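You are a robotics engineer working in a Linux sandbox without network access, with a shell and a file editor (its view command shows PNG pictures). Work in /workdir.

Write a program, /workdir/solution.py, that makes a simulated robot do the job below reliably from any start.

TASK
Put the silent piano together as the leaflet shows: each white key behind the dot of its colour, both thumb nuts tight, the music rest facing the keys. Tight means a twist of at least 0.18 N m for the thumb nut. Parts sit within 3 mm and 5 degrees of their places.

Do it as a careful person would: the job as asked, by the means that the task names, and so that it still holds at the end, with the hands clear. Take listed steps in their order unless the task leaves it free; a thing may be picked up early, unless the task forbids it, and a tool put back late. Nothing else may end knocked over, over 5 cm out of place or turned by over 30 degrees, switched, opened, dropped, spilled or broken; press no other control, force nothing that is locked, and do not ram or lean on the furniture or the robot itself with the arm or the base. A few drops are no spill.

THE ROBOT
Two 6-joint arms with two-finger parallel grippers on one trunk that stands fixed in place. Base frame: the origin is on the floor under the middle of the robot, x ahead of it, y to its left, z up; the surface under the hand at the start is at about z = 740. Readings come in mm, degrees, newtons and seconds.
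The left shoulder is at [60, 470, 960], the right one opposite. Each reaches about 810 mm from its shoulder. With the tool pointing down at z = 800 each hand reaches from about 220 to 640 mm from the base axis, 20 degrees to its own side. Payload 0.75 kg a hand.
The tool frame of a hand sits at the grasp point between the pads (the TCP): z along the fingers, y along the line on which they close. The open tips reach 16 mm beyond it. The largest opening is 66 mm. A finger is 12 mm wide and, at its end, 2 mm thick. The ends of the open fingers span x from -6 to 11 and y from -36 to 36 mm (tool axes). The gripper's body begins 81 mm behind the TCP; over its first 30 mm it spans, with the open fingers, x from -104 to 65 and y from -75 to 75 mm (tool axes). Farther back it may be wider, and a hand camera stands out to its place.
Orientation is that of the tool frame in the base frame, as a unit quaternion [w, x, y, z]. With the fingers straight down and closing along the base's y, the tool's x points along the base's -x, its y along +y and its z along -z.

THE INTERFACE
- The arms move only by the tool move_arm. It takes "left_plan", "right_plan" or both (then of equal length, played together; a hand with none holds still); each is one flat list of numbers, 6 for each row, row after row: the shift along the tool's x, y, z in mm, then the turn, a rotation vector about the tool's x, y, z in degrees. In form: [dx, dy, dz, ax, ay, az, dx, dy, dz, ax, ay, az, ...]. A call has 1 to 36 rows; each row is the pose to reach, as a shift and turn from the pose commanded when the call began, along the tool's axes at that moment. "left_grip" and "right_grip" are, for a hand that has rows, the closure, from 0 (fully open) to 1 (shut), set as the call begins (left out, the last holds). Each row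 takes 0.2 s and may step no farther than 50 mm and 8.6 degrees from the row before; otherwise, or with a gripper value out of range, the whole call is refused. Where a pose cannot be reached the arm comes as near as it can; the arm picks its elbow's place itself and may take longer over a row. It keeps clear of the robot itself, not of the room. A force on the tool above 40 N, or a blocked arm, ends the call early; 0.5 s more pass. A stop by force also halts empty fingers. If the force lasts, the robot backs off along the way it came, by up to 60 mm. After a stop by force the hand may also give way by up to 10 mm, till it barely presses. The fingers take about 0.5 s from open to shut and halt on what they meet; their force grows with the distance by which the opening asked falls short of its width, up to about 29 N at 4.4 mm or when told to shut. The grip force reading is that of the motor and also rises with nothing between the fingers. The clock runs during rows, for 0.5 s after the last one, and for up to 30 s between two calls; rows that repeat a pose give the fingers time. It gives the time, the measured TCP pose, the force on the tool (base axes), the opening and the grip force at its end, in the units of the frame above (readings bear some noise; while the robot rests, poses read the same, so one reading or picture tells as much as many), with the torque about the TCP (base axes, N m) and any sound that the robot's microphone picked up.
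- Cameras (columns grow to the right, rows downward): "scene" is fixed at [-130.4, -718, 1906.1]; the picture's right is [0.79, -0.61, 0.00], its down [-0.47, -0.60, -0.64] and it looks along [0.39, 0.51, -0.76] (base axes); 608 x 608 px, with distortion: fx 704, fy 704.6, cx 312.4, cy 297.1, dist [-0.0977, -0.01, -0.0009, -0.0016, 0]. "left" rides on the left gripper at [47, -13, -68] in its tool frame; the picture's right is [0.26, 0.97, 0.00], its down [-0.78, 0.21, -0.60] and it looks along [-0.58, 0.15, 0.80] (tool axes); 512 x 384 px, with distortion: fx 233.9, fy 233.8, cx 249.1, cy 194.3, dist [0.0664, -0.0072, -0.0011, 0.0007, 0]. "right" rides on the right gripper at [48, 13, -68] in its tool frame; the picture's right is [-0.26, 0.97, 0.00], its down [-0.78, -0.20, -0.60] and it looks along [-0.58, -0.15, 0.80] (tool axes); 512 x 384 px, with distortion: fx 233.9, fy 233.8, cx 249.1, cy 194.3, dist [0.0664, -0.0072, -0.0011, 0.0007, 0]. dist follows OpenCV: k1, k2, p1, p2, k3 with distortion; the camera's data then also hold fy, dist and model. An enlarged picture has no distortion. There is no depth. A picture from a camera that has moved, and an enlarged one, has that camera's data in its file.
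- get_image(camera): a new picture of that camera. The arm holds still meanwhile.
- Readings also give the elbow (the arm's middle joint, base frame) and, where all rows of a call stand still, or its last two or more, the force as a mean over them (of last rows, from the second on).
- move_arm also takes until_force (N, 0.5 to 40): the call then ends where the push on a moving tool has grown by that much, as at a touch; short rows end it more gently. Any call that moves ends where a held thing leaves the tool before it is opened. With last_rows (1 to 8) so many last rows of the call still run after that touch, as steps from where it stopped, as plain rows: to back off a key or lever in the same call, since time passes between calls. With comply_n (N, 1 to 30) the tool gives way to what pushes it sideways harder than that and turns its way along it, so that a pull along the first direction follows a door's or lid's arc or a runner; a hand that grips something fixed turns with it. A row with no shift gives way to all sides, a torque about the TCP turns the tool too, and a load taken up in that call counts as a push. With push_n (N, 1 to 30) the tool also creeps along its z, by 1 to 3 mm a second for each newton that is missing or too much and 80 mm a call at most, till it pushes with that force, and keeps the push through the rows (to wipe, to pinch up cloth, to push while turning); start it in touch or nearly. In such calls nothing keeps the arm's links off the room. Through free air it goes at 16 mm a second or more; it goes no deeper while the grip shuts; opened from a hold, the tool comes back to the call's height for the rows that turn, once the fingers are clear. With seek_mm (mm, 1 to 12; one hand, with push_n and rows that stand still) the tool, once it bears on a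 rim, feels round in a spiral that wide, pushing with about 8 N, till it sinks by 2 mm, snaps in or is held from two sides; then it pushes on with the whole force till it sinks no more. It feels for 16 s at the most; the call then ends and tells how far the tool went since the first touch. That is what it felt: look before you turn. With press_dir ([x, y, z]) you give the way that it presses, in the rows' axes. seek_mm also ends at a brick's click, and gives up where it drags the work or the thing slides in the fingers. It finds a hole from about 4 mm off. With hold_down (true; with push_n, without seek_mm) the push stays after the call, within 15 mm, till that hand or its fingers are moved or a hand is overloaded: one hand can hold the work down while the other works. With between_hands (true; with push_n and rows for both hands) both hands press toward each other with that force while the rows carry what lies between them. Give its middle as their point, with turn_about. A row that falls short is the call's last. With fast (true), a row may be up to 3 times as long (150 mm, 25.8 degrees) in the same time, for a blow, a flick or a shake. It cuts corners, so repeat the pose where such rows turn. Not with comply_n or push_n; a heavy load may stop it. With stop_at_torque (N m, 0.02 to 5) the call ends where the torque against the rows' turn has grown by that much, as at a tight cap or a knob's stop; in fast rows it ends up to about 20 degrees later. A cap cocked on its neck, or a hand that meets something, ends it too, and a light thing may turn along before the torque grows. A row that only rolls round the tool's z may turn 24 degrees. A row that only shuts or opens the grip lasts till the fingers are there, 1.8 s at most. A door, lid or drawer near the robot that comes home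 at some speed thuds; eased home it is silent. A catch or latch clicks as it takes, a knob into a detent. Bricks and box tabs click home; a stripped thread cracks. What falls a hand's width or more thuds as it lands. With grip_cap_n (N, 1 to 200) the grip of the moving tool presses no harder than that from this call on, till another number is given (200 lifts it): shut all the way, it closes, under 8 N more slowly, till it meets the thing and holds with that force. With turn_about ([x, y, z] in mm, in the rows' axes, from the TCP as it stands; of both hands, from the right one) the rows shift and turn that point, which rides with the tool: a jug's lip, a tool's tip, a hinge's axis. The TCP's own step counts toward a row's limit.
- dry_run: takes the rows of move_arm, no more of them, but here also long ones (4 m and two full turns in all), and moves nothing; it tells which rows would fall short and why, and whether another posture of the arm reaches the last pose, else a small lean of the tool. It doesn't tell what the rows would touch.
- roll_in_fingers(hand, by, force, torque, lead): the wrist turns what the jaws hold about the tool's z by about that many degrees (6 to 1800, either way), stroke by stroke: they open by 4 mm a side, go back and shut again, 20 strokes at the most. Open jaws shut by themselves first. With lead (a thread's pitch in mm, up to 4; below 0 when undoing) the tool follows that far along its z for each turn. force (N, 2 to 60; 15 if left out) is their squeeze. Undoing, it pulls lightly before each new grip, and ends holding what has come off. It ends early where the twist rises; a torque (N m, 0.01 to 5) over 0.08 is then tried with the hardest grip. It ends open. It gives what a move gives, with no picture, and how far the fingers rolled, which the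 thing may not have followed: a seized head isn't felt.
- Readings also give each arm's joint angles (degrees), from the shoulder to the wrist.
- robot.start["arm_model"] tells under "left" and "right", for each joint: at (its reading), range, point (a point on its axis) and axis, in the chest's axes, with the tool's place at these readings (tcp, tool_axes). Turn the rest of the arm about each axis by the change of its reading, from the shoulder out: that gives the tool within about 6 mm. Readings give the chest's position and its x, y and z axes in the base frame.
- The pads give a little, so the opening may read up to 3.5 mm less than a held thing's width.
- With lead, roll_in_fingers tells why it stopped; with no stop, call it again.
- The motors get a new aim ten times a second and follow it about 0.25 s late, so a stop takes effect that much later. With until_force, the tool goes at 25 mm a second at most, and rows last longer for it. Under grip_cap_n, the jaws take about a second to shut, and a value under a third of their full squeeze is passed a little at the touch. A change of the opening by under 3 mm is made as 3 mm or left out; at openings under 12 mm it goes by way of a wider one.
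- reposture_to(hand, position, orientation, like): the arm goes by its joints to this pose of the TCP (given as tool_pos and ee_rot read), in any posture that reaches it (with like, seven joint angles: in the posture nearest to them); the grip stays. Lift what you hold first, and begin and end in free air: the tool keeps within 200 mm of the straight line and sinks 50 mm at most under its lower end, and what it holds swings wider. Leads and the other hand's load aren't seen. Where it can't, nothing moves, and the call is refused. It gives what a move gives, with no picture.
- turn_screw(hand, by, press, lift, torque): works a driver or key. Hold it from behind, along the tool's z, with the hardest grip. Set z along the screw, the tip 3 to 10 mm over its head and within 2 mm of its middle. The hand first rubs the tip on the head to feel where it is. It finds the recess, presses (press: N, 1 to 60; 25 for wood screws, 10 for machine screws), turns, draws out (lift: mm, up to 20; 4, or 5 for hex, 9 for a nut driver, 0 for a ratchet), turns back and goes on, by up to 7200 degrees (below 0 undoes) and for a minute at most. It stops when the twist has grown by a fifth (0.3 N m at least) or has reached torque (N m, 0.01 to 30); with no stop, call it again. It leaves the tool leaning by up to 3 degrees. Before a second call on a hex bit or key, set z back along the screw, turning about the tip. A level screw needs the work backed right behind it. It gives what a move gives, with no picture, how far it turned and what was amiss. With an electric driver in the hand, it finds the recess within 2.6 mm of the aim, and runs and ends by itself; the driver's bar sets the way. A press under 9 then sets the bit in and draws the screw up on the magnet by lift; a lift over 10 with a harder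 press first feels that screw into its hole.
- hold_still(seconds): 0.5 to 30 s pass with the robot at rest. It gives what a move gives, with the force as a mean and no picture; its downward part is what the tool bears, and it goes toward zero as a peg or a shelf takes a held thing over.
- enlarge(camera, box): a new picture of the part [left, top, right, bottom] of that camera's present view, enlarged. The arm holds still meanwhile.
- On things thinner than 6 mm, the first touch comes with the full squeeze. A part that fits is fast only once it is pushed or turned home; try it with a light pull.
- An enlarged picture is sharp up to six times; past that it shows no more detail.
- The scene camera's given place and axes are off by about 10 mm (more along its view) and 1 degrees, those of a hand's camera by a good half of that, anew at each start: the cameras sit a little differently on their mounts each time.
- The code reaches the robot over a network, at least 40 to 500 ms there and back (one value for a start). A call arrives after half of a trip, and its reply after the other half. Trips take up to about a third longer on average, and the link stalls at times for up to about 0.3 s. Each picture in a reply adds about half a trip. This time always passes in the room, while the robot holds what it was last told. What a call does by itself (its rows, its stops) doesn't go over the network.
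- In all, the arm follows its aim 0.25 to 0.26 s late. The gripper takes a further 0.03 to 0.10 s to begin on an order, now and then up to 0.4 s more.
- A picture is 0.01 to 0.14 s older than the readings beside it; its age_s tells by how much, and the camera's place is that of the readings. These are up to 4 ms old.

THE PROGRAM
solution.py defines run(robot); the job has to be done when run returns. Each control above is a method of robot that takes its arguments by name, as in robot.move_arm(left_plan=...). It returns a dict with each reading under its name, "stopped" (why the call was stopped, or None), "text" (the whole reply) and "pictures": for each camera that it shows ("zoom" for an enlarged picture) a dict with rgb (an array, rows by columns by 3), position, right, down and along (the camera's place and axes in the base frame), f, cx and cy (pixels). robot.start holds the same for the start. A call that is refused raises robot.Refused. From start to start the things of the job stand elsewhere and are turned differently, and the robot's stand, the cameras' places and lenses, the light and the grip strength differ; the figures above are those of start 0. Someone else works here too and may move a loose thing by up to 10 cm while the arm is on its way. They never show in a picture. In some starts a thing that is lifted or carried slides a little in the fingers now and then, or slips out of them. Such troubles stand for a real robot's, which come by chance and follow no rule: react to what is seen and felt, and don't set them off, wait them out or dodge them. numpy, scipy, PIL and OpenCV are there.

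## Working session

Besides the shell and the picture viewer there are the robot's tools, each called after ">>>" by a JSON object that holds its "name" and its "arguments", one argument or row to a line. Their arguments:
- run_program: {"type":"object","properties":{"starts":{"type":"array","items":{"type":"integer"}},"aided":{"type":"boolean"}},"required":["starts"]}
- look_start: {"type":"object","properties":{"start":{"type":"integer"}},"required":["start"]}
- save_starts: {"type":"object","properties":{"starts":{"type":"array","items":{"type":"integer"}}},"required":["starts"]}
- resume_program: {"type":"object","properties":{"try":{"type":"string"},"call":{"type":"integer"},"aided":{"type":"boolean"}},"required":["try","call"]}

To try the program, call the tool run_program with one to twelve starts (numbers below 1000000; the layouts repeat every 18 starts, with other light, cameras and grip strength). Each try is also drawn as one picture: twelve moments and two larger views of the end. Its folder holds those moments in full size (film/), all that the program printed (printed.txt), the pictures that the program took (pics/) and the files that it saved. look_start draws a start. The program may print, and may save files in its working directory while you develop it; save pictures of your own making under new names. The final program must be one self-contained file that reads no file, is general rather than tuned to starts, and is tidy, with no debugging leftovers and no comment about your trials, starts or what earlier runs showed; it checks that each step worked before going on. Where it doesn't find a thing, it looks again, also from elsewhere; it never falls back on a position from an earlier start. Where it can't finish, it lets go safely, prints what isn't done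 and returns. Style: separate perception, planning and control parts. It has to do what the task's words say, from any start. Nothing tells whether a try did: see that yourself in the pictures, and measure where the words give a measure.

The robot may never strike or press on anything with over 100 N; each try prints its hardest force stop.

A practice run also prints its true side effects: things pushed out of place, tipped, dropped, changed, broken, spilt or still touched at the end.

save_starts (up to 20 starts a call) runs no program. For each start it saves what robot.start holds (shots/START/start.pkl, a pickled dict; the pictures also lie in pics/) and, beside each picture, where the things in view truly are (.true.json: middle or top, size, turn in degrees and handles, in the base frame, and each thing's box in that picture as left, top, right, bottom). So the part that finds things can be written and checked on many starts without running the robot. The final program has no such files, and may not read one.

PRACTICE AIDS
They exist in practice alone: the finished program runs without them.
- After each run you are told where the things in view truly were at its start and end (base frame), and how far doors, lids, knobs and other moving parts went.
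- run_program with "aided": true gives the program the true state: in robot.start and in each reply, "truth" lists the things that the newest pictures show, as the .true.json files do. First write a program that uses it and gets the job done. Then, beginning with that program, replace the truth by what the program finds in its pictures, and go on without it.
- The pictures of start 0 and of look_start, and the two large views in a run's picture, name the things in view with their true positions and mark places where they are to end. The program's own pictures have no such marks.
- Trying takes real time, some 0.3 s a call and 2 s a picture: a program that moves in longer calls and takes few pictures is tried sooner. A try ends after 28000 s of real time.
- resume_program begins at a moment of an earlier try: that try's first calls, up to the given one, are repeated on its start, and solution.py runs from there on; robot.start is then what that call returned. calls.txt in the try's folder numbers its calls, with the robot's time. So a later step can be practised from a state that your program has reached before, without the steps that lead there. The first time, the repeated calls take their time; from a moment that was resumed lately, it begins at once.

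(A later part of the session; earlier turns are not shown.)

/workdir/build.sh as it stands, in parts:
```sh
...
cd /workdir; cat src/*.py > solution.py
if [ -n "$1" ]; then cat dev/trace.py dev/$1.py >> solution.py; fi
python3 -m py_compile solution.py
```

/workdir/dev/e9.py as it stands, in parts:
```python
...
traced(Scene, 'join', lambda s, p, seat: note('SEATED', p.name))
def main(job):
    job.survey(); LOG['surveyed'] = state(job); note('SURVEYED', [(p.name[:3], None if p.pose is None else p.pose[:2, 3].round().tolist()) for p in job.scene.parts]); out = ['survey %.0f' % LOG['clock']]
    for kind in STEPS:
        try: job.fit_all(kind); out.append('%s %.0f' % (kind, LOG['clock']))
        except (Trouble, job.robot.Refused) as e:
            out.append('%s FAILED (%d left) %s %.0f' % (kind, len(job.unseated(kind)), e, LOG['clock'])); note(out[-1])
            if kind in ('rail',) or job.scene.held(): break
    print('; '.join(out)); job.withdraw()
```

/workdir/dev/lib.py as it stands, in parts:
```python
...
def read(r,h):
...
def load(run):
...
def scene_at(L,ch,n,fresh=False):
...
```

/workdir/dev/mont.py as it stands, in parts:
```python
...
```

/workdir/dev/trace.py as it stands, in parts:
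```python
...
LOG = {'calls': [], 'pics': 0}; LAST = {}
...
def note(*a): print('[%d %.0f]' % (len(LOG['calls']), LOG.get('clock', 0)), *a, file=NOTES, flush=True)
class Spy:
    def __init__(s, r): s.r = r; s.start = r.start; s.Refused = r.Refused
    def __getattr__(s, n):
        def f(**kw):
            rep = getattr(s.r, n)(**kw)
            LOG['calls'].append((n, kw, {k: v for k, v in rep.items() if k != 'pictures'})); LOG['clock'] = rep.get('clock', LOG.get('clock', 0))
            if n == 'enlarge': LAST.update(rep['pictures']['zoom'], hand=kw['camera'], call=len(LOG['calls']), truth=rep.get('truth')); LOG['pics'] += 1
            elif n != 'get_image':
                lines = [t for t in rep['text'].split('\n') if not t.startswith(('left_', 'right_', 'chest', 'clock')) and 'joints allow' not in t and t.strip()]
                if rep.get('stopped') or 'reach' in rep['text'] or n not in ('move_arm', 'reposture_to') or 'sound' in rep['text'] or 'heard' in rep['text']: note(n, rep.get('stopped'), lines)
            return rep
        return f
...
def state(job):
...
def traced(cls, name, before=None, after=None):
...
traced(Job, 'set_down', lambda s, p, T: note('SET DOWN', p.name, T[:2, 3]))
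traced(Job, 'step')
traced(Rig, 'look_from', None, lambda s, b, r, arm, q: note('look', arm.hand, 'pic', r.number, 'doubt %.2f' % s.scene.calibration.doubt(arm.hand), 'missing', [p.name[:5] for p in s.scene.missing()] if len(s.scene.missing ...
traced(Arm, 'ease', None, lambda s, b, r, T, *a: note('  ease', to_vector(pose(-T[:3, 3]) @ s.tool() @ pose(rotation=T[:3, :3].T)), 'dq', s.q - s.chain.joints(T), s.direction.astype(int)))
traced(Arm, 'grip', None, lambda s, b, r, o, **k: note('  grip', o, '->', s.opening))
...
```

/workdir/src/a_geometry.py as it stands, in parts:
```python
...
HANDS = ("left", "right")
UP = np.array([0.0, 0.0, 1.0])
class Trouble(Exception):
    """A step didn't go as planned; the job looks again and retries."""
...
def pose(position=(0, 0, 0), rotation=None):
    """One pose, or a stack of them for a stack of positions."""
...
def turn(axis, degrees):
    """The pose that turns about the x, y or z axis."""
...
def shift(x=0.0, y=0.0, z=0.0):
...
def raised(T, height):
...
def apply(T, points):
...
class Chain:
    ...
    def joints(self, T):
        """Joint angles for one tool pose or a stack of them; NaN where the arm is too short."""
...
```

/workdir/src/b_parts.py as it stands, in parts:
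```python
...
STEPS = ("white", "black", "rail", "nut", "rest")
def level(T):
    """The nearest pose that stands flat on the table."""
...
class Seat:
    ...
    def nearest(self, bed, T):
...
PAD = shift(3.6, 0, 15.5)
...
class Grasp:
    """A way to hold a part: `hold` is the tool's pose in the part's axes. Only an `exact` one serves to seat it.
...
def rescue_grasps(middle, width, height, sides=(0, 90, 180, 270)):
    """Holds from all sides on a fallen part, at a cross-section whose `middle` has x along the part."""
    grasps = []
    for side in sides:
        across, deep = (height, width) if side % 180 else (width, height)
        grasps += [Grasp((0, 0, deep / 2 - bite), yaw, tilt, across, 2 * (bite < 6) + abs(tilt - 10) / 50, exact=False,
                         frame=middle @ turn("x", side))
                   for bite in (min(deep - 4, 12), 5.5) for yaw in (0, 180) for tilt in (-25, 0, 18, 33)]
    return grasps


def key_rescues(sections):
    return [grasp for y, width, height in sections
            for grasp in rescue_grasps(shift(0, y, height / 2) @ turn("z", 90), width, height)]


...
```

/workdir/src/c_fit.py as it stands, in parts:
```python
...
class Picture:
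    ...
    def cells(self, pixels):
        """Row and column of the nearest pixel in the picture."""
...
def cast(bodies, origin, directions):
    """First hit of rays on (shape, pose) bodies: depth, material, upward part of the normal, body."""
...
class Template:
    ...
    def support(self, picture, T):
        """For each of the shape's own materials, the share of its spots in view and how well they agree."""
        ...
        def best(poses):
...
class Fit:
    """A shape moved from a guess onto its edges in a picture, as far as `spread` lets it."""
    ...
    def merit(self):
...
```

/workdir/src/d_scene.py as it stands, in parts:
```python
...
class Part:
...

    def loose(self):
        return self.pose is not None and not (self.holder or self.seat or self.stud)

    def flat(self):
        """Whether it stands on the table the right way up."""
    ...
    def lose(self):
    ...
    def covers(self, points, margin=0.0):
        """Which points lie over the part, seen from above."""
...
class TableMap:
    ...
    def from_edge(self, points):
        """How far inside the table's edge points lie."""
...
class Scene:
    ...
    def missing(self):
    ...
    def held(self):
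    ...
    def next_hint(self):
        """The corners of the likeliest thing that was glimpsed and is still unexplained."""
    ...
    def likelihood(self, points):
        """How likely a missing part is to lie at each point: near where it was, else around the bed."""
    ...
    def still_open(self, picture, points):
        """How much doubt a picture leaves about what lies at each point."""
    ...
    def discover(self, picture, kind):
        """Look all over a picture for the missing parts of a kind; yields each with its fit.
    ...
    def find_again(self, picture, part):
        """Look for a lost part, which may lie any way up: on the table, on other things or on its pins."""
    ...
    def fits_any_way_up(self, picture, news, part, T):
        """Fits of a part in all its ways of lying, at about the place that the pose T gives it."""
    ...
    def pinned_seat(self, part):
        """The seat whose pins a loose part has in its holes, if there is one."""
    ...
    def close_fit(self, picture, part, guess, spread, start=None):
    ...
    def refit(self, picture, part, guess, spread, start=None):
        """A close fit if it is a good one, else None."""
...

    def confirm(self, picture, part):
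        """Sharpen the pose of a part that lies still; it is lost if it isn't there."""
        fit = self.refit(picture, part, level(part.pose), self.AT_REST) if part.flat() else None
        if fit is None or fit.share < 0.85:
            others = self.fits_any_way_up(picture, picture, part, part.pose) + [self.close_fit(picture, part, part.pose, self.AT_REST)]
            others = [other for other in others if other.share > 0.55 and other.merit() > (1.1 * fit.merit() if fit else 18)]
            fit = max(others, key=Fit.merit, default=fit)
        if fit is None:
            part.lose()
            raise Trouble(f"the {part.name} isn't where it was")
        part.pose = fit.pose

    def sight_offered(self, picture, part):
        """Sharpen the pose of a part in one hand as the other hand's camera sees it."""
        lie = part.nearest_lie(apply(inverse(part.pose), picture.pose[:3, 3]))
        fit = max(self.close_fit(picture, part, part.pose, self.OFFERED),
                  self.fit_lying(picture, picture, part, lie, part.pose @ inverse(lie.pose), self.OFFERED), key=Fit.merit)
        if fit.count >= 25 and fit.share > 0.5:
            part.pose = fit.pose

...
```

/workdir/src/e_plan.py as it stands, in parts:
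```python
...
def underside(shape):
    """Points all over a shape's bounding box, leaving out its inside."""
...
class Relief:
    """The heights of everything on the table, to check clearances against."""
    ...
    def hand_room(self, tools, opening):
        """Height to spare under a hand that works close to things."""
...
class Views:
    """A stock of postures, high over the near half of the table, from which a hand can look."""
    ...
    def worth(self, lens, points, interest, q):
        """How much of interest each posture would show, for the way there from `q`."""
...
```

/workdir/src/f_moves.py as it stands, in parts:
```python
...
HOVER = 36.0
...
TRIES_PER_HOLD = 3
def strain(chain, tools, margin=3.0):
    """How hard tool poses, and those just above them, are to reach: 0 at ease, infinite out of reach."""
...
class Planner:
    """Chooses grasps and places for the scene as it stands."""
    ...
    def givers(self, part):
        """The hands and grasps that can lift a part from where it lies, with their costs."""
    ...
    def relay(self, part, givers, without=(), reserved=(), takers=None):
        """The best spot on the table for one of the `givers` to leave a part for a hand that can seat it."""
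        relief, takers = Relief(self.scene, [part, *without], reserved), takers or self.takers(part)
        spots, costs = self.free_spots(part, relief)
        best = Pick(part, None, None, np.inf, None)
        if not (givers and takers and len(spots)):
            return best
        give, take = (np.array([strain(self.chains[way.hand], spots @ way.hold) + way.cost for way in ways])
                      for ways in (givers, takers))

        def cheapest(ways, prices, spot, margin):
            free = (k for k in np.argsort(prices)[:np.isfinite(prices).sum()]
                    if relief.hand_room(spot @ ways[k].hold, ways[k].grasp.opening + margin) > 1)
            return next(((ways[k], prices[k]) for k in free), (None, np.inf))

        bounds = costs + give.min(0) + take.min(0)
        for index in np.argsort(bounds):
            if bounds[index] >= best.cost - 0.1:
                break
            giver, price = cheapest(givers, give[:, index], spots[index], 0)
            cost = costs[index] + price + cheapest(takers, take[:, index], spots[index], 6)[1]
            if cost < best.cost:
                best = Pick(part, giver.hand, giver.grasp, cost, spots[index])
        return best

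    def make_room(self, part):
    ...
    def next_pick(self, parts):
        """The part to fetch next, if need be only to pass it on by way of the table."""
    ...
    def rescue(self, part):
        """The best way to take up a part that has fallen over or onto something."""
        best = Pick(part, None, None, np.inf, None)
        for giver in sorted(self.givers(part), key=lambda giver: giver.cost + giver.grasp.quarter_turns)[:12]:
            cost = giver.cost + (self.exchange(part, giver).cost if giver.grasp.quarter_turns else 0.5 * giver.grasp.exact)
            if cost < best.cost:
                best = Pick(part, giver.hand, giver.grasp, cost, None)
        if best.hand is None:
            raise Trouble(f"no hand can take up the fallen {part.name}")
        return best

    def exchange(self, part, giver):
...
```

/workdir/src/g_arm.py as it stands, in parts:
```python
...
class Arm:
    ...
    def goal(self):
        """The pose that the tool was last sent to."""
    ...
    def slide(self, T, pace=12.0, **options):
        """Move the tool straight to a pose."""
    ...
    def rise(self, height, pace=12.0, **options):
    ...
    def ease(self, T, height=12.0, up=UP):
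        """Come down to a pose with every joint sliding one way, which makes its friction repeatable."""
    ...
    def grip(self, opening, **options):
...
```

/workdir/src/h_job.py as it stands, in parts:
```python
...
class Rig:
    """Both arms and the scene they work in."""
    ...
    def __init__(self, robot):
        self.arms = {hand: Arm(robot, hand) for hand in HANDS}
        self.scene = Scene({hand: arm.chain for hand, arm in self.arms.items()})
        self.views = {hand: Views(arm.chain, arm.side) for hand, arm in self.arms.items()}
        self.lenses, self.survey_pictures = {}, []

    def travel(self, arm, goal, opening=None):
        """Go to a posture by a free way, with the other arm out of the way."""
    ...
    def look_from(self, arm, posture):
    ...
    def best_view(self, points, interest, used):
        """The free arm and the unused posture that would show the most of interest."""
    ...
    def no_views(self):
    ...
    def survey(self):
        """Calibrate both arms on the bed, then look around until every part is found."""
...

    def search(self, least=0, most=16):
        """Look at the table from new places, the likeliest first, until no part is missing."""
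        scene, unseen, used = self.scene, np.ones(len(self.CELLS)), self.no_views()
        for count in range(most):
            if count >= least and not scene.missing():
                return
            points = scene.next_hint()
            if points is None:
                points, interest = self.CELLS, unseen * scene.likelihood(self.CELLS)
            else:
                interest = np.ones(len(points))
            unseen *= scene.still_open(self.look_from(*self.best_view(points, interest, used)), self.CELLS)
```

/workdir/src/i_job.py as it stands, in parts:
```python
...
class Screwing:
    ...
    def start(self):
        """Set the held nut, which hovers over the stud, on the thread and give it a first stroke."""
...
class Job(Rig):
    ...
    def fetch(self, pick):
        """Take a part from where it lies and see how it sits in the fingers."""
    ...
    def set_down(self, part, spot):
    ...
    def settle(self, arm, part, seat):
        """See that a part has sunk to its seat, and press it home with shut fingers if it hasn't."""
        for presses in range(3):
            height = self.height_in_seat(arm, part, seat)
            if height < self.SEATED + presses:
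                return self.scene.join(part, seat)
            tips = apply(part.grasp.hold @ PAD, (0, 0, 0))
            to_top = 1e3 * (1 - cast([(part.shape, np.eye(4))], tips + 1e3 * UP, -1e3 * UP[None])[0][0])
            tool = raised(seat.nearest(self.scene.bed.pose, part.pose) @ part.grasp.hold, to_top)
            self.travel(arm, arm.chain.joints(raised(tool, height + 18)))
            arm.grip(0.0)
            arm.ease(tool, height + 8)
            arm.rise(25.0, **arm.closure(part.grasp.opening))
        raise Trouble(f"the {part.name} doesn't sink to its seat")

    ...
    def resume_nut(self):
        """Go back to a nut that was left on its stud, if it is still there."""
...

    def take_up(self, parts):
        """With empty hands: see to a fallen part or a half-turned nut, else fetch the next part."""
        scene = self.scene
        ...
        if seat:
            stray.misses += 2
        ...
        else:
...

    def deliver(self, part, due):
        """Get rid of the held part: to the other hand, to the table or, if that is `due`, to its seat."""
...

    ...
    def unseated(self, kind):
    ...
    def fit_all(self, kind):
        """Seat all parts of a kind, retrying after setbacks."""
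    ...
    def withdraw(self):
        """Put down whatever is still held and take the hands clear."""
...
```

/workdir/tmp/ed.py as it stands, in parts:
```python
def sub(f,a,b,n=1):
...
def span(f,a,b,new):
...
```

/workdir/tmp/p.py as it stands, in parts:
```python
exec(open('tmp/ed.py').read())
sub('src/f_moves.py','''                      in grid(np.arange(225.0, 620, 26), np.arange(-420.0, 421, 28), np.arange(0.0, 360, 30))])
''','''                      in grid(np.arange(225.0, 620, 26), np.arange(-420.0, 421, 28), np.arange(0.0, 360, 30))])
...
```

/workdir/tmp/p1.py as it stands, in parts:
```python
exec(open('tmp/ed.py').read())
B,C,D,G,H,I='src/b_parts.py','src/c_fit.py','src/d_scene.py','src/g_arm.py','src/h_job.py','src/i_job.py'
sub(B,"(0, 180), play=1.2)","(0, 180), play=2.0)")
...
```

View /workdir/tmp/v.png

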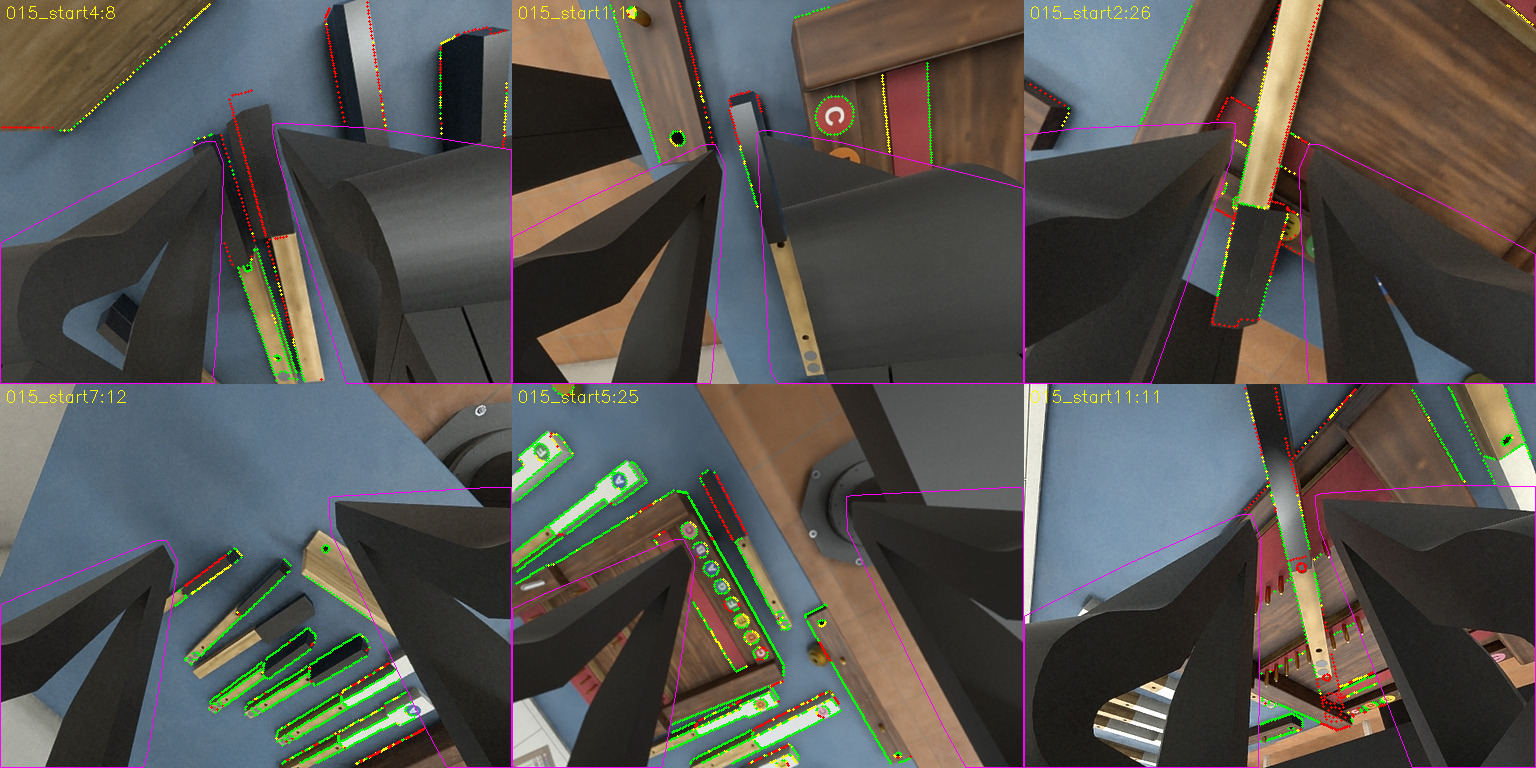

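```bash
cd /workdir && for d in runs/014_*; do echo $d $(tail -2 $d/printed.txt | cut -c1-250 | tr '\n' ' '); done; cat tmp/ed.py; df -h /workdir | tail -1; du -sh runs
```

```text
runs/014_start0
runs/014_start1 survey 150; white 590; black FAILED (2 left) the key bed is not to be seen 2348; rail FAILED (1 left) the key bed is not to be seen 3754 real 11771 cpu 910 pics 533
runs/014_start10
runs/014_start11 survey 133; white 612; black 876; rail 949; nut FAILED (2 left) the thumb nut doesn't get to its place 1424; rest 1471 real 5247 cpu 166 pics 207
runs/014_start2 survey 140; white 576; black FAILED (1 left) the black key is not to be seen 2469; rail 2511; nut FAILED (2 left) the key bed is not to be seen 4156; rest 4870 real 14647 cpu 1058 pics 586
runs/014_start3
runs/014_start4 survey 125; white 539; black 803; rail 840; nut 1396; rest 1423 real 7279 cpu 138 pics 230
runs/014_start5 survey 130; white 548; black FAILED (3 left) the key bed is not to be seen 2093; rail FAILED (1 left) the key bed is not to be seen 3600 real 11166 cpu 883 pics 487
runs/014_start6
runs/014_start7 survey 163; white 519; black 915; rail 958; nut FAILED (1 left) the thumb nut doesn't get to its place 1981; rest 2076 real 8688 cpu 180 pics 248
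runs/014_start8
runs/014_start9 survey 196; white 785; black 1059; rail 1152; nut FAILED (2 left) the thumb nut doesn't get to its place 1802 real 7223 cpu 183 pics 245
def sub(f,a,b,n=1):
    s=open(f).read(); assert s.count(a)>=1,(f,a); open(f,'w').write(s.replace(a,b) if n==0 else s.replace(a,b,n))
def span(f,a,b,new):
    s=open(f).read(); i=s.index(a); j=len(s) if b is None else s.index(b,i+1); open(f,'w').write(s[:i]+new+s[j:])
/dev/vda        252G  5.4G   76G   7% /
3.4G	runs
```

```bash
cd /workdir && for s in 0 3 6 8 10; do d=runs/014_start$s; echo $d $(ls $d | head -8| tr '\n' ' '); tail -1 $d/notes.txt 2>/dev/null| cut -c1-150; wc -l $d/calls.txt; done; for d in runs/015_*; do echo $d $(tail -1 $d/printed.txt | cut -c1-250 | tr '\n' ' '); done; free -m; cat tmp/mk.py
```

```text
runs/014_start0 calls.txt film film.png notes.txt pics printed.txt solution.py
[498 1178] RECOVER
499 runs/014_start0/calls.txt
runs/014_start3 calls.txt film film.png notes.txt pics printed.txt solution.py
[278 691] look right pic 94 doubt 0.47 missing ['black']
278 runs/014_start3/calls.txt
runs/014_start6 calls.txt film film.png notes.txt pics printed.txt solution.py
[67 181] look left pic 24 doubt 0.40 missing ['thumb']
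67 runs/014_start6/calls.txt
runs/014_start8 calls.txt film film.png notes.txt pics printed.txt solution.py
[147 332] RECOVER
148 runs/014_start8/calls.txt
runs/014_start10 calls.txt film film.png notes.txt pics printed.txt solution.py
[333 602] RECOVER
334 runs/014_start10/calls.txt
runs/015_start0 real 240 cpu 25 pics 9 mem 188
runs/015_start1 real 511 cpu 48 pics 17 mem 390
runs/015_start11 real 410 cpu 55 pics 16 mem 228
runs/015_start2 real 1325 cpu 173 pics 39 mem 226
runs/015_start3 real 206 cpu 32 pics 9 mem 181
runs/015_start4 real 298 cpu 42 pics 12 mem 596
runs/015_start5 real 792 cpu 79 pics 34 mem 952
runs/015_start7 real 1049 cpu 129 pics 28 mem 818
runs/015_start9 real 611 cpu 42 pics 23 mem 205
               total        used        free      shared  buff/cache   available
Mem:            3984         348        3494          13         373        3636
Swap:              0           0           0
exec(open('/workdir/dev/lib.py').read())
for f in sys.argv[1:]:
    if not os.path.exists(f+'/log.pkl'): continue
    L=pickle.load(open(f+'/log.pkl','rb')); S=L.get('surveyed')
    if S is None: continue
    S=S[1] if isinstance(S,tuple) else S
    key='/workdir/cache/%s.pkl' % '_'.join('%.1f' % v for v in L['start']['pictures']['scene']['position']); pickle.dump(S,open(key,'wb')); print(f,key)
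```

```bash
cd /workdir && for a in 5:24:nut 7:12:rail 4:7 1:12; do python3 tmp/f4.py $a | tail -3 | cut -c1-200; done; cat > tmp/m2.py <<'E'
exec(open('/workdir/dev/lib.py').read())
import tracemalloc,resource
rss=lambda: resource.getrusage(0).ru_maxrss//1024
print('import',rss())
L,ch,pic=load('runs/014_start4'); print('log',rss()); sc=scene_at(L,ch,30); print('scene',rss())
tracemalloc.start()
def T(name,f):
    tracemalloc.reset_peak(); b=tracemalloc.get_traced_memory()[0]; t=time.time(); r=f(); print(name,(tracemalloc.get_traced_memory()[1]-b)//2**20,'MB kept',(tracemalloc.get_traced_memory()[0]-b)//2**20,'%.1fs'%(time.time()-t),rss()); return r
v=T('views',lambda:Views(ch['left'],1)); p=pic(5)
T('worth',lambda:v.worth(p,Rig.CELLS,np.ones(len(Rig.CELLS)),p.q))
pl=T('planner',lambda:Planner(sc))
for kind in STEPS:
    ps=[q for q in sc.parts if q.kind==kind and q.loose()]
    T('next '+kind,lambda:pl.next_pick(ps)); T('relay '+kind,lambda:pl.relay(ps[0],pl.givers(ps[0])))
for kind in STEPS:
    P=[q for q in sc.parts if q.kind==kind and q.loose()][0]; T0=P.pose; P.lose(); T('find '+kind,lambda:sc.find_again(p,P)); P.pose=None; T('discover',lambda:list(sc.discover(p,kind))); P.pose=T0
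T0=sc.bed.pose; sc.bed.lose(); T('bed',lambda:list(sc.discover(p,'bed')))
E
python3 tmp/m2.py
```

```text
5:24:nut thumb nut 1.4s none
    17 0.63 True ov 0.00 news -0.03 raw -0.03 [1.] [317.  37. 754.] [-0.  0.  1.]
mem 151
7:12:rail key rail 7.6s none
    33 0.70 False ov 0.23 news -0.87 raw -0.87 [0.72] [ 602. -122.  760.] [-0.  -0.7 -0.7]
mem 155
4:7 black key 5.1s FOUND [ 515. -518.  746.] [-1.  0.  0.]
    85 0.89 True ov 0.00 news 0.93 raw 0.93 [1. 1.] [ 515. -518.  746.] [-1.  0.  0.]
mem 156
1:12 black key 5.6s none
    96 0.98 True ov 0.00 news 0.08 raw 0.08 [1. 1.] [ 355. -139.  740.] [ 0. -0.  1.]
mem 155
import 84
log 104
scene 118
views 2 MB kept 0 0.6s 118
worth 17 MB kept 0 0.6s 149
planner 23 MB kept 11 0.0s 149
next white 26 MB kept 0 6.8s 167
relay white 26 MB kept 0 0.6s 167
next black 23 MB kept 0 2.3s 167
relay black 24 MB kept 0 0.3s 167
next rail 27 MB kept 0 1.2s 168
relay rail 27 MB kept 0 0.7s 168
next nut 23 MB kept 0 0.4s 168
relay nut 23 MB kept 0 0.3s 168
next rest 23 MB kept 0 0.2s 168
relay rest 23 MB kept 0 0.3s 168
find white 41 MB kept 5 6.5s 189
discover 13 MB kept 0 0.4s 189
find black 36 MB kept 0 6.2s 191
discover 13 MB kept 0 0.4s 191
find rail 39 MB kept 0 8.9s 193
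discover 15 MB kept 0 0.4s 193
find nut 33 MB kept 0 1.0s 193
discover 10 MB kept 0 0.1s 193
find rest 36 MB kept 0 4.2s 193
discover 13 MB kept 0 0.1s 193
bed 8 MB kept -1 0.4s 193
```

```bash
cd /workdir && cp -r src tmp/src_v5 && python3 - <<'E'
exec(open('tmp/ed.py').read())
B,D,F,H,I='src/b_parts.py','src/d_scene.py','src/f_moves.py','src/h_job.py','src/i_job.py'
span(B,'    grasps = []\n    for side in sides:','def key_rescues','''    grasps, outboard = [], middle[:3, 0] @ middle[:3, 3]
    for side, yaw, tilt in product(sides, (0, 180), (-25, 0, 18, 33)):
        across, deep = (height, width) if side % 180 else (width, height)
        cost = abs(tilt - 10) / 50 + max(outboard * (-1 if yaw else 1) - 30, 0) / 40
        grasps += [Grasp((0, 0, deep / 2 - bite), yaw, tilt, across, cost + 2 * (bite < 6), exact=False, frame=middle @ turn("x", side))
                   for bite in (min(deep - 4, 12), 5.5)]
    return grasps


''')
span(D,'    def confirm(self','    def sight_offered','''    def confirm(self, picture, part):
        """Sharpen the pose of a part that lies still; it is lost if the picture shows that it isn't there."""
        fit = self.refit(picture, part, level(part.pose), self.AT_REST) if part.flat() else None
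        if fit is None or fit.share < 0.85:
            unmoved = self.close_fit(picture, part, part.pose, self.AT_REST)
            others = [other for other in self.fits_any_way_up(picture, picture, part, part.pose) + [unmoved]
                      if other.share > 0.55 and other.merit() > (1.1 * fit.merit() if fit else 18)]
            fit = max(others, key=Fit.merit, default=fit)
            if fit is None and (len(unmoved.edges.ids) > 45 or unmoved.share < 0.4):
                part.lose()
                raise Trouble(f"the {part.name} isn't where it was")
        part.pose = part.pose if fit is None else fit.pose

''')
sub(D,'''        return fit.pinned and fit.count > 18 and fit.share > 0.45 and overlap < 0.3 and lie.template.support(news, T)[1] > 0.3 \\
''','''        least_agreement = -0.2 if fit.count > 60 and fit.share > 0.85 else 0.3
        return fit.pinned and fit.count > 18 and fit.share > 0.45 and overlap < 0.3 \\
            and lie.template.support(news, T)[1] > least_agreement \\
''')
sub(D,'''    def loose(self):''','''    def touch(self, grasp):
        """The hold that has the shut fingertips on the part's face, over the place of a grasp."""
        tips = apply(grasp.hold @ PAD, (0, 0, 0))
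        depth = cast([(self.shape, np.eye(4))], tips + 1e3 * grasp.outward, -1e3 * grasp.outward[None])[0][0]
        return pose(1e3 * (1 - min(depth, 1)) * grasp.outward) @ grasp.hold

    def loose(self):''')
sub(I,'''            tips = apply(part.grasp.hold @ PAD, (0, 0, 0))
            to_top = 1e3 * (1 - cast([(part.shape, np.eye(4))], tips + 1e3 * UP, -1e3 * UP[None])[0][0])
            tool = raised(seat.nearest(self.scene.bed.pose, part.pose) @ part.grasp.hold, to_top)
''','''            tool = seat.nearest(self.scene.bed.pose, part.pose) @ part.touch(part.grasp)
''')
sub(F,'''        if best.hand is None:
            raise Trouble(f"no hand can take up the fallen {part.name}")
        return best
''','''        return best

    def drag(self, part):
        """How a fingertip can drag a part that no grasp reaches: the hand, its pose on the part, and the shift."""
        relief, outline = Relief(self.scene, without=[part]), underside(part.shape)
        moves = np.stack([apply(turn("z", heading), (30, 0, 0)) for heading in range(0, 360, 30)])
        places = apply(part.pose, outline) + moves[:, None]
        crowding = np.minimum(relief.wide[relief.cells(places)], 30).mean(1) + 30 * (self.scene.table.from_edge(places).min(1) < 10)
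        move = moves[np.argsort(crowding)[part.relays % 3]]
        tools = {grasp: part.pose @ part.touch(grasp) for grasp in part.grasps if part.pose[2, :3] @ grasp.outward > 0.6}
        costs = {(hand, grasp): strain(self.chains[hand], np.stack([tool, pose(move) @ tool])).max() + abs(grasp.tilt) / 30
                 + part.failures[hand, grasp] for hand, (grasp, tool) in product(HANDS, tools.items())
                 if relief.hand_room(np.stack([tool, pose(move) @ tool]), 0).min() > -2}
        if min(costs.values(), default=np.inf) == np.inf:
            raise Trouble(f"no hand can get at the {part.name}")
        hand, grasp = min(costs, key=costs.get)
        part.failures[hand, grasp] += 1
        return hand, tools[grasp], move
''')
span(I,'    def take_up(self','    def deliver(self','''    def drag(self, part):
        """Pull a part out of a tight place with the shut fingertips on its top."""
        hand, tool, move = Planner(self.scene).drag(part)
        arm = self.arms[hand]
        part.relays += 1
        self.travel(arm, arm.chain.joints(raised(tool, 20.0)))
        arm.grip(0.0)
        arm.ease(raised(tool, -3.0), 15.0)
        arm.slide(pose(move) @ arm.goal(), 5.0)
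        arm.rise(HOVER)
        part.pose = pose(move) @ part.pose
        part.lose()
        self.search(most=6)

    def take_up(self, parts):
        """With empty hands: see to a fallen part or a half-turned nut, else fetch the next part."""
        scene, planner = self.scene, Planner(self.scene)
        strays = [part for part in scene.parts if part.loose() and not part.flat()]
        for stray in strays:
            seat = stray in parts and stray.kind != "nut" and stray.misses <= TRIES_PER_HOLD and scene.pinned_seat(stray)
            if seat:
                stray.misses += 2
                return self.settle(self.last_arm, stray, seat)
            pick = planner.rescue(stray)
            if pick.hand:
                return self.fetch(pick)
        ready = [part for part in parts if part.loose() and part.flat()]
        on_bed = [stray for stray in strays if scene.bed.covers(apply(stray.pose, stray.shape.points)).any()]
        if any(part.stud for part in parts):
            self.resume_nut()
        elif on_bed or not ready:
            self.drag((on_bed or [stray for stray in strays if stray in parts])[0])
        else:
            pick = planner.next_pick(ready)
            self.fetch(pick)
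            if pick.spot is not None:
                self.set_down(pick.part, pick.spot)

''')
span(H,'    def search(self',None,'''    def search(self, least=0, most=16):
        """Look at the table from new places, the likeliest first, until no part is missing."""
        scene = self.scene
        if set(scene.missing()) != self.sought:
            self.unseen, self.used = np.ones(len(self.CELLS)), self.no_views()
        for count in range(most):
            if count >= least and not scene.missing():
                break
            points = scene.next_hint()
            if points is None:
                points, interest = self.CELLS, self.unseen * scene.likelihood(self.CELLS)
            else:
                interest = np.ones(len(points))
            self.unseen *= scene.still_open(self.look_from(*self.best_view(points, interest, self.used)), self.CELLS)
        self.sought = set(scene.missing())
''')
sub(H,'''        self.lenses, self.survey_pictures = {}, []
''','''        self.lenses, self.survey_pictures = {}, []
        self.sought = self.unseen = self.used = None
''')
sub('dev/trace.py',"traced(Job, 'step')\n","traced(Job, 'step')\ntraced(Job, 'drag', lambda s, p: note('DRAG', p.name, p.pose[:3, 3], p.pose[2, :3]))\n")
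sub('dev/trace.py',"            rep = getattr(s.r, n)(**kw)\n","            if LOG.get('clock', 0) > CAP[0]: raise TimeoutError('cap')\n            rep = getattr(s.r, n)(**kw)\n")
sub('dev/trace.py',"class Spy:","CAP = [2000]\nclass Spy:")
open('dev/e9.py','w').write('''def main(job):
    job.survey(); LOG['surveyed'] = state(job); note('SURVEYED', [(p.name[:3], None if p.pose is None else p.pose[:2, 3].round().tolist()) for p in job.scene.parts]); print('survey %.0f' % LOG['clock'], end='; ')
    for kind in STEPS:
        try: job.fit_all(kind); print('%s %.0f' % (kind, LOG['clock']), end='; ')
        except (Trouble, job.robot.Refused) as e:
            out = '%s FAILED (%d left) %s %.0f' % (kind, len(job.unseated(kind)), e, LOG['clock']); note(out); print(out, end='; ')
            if kind in ('rail',) or job.scene.held(): break
    job.withdraw()
''')
E
cat >> tmp/g1.py <<'E'
print(pl.drag(P))
E
python3 tmp/g1.py | tail -5; for a in 1:12; do python3 tmp/f4.py $a | tail -3 | cut -c1-200; done; ./build.sh e9
```

```text
0
('right', array([[  -1.  ,    0.06,    0.  ,  456.41],
       [   0.06,    1.  ,   -0.  , -527.57],
       [  -0.  ,   -0.  ,   -1.  ,  767.81],
       [   0.  ,    0.  ,    0.  ,    1.  ]]), array([25.98, 15.  ,  0.  ]))
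1:12 black key 6.1s FOUND [ 355. -139.  740.] [ 0. -0.  1.]
    96 0.98 True ov 0.00 news 0.08 raw 0.08 [1. 1.] [ 355. -139.  740.] [ 0. -0.  1.]
mem 154
```

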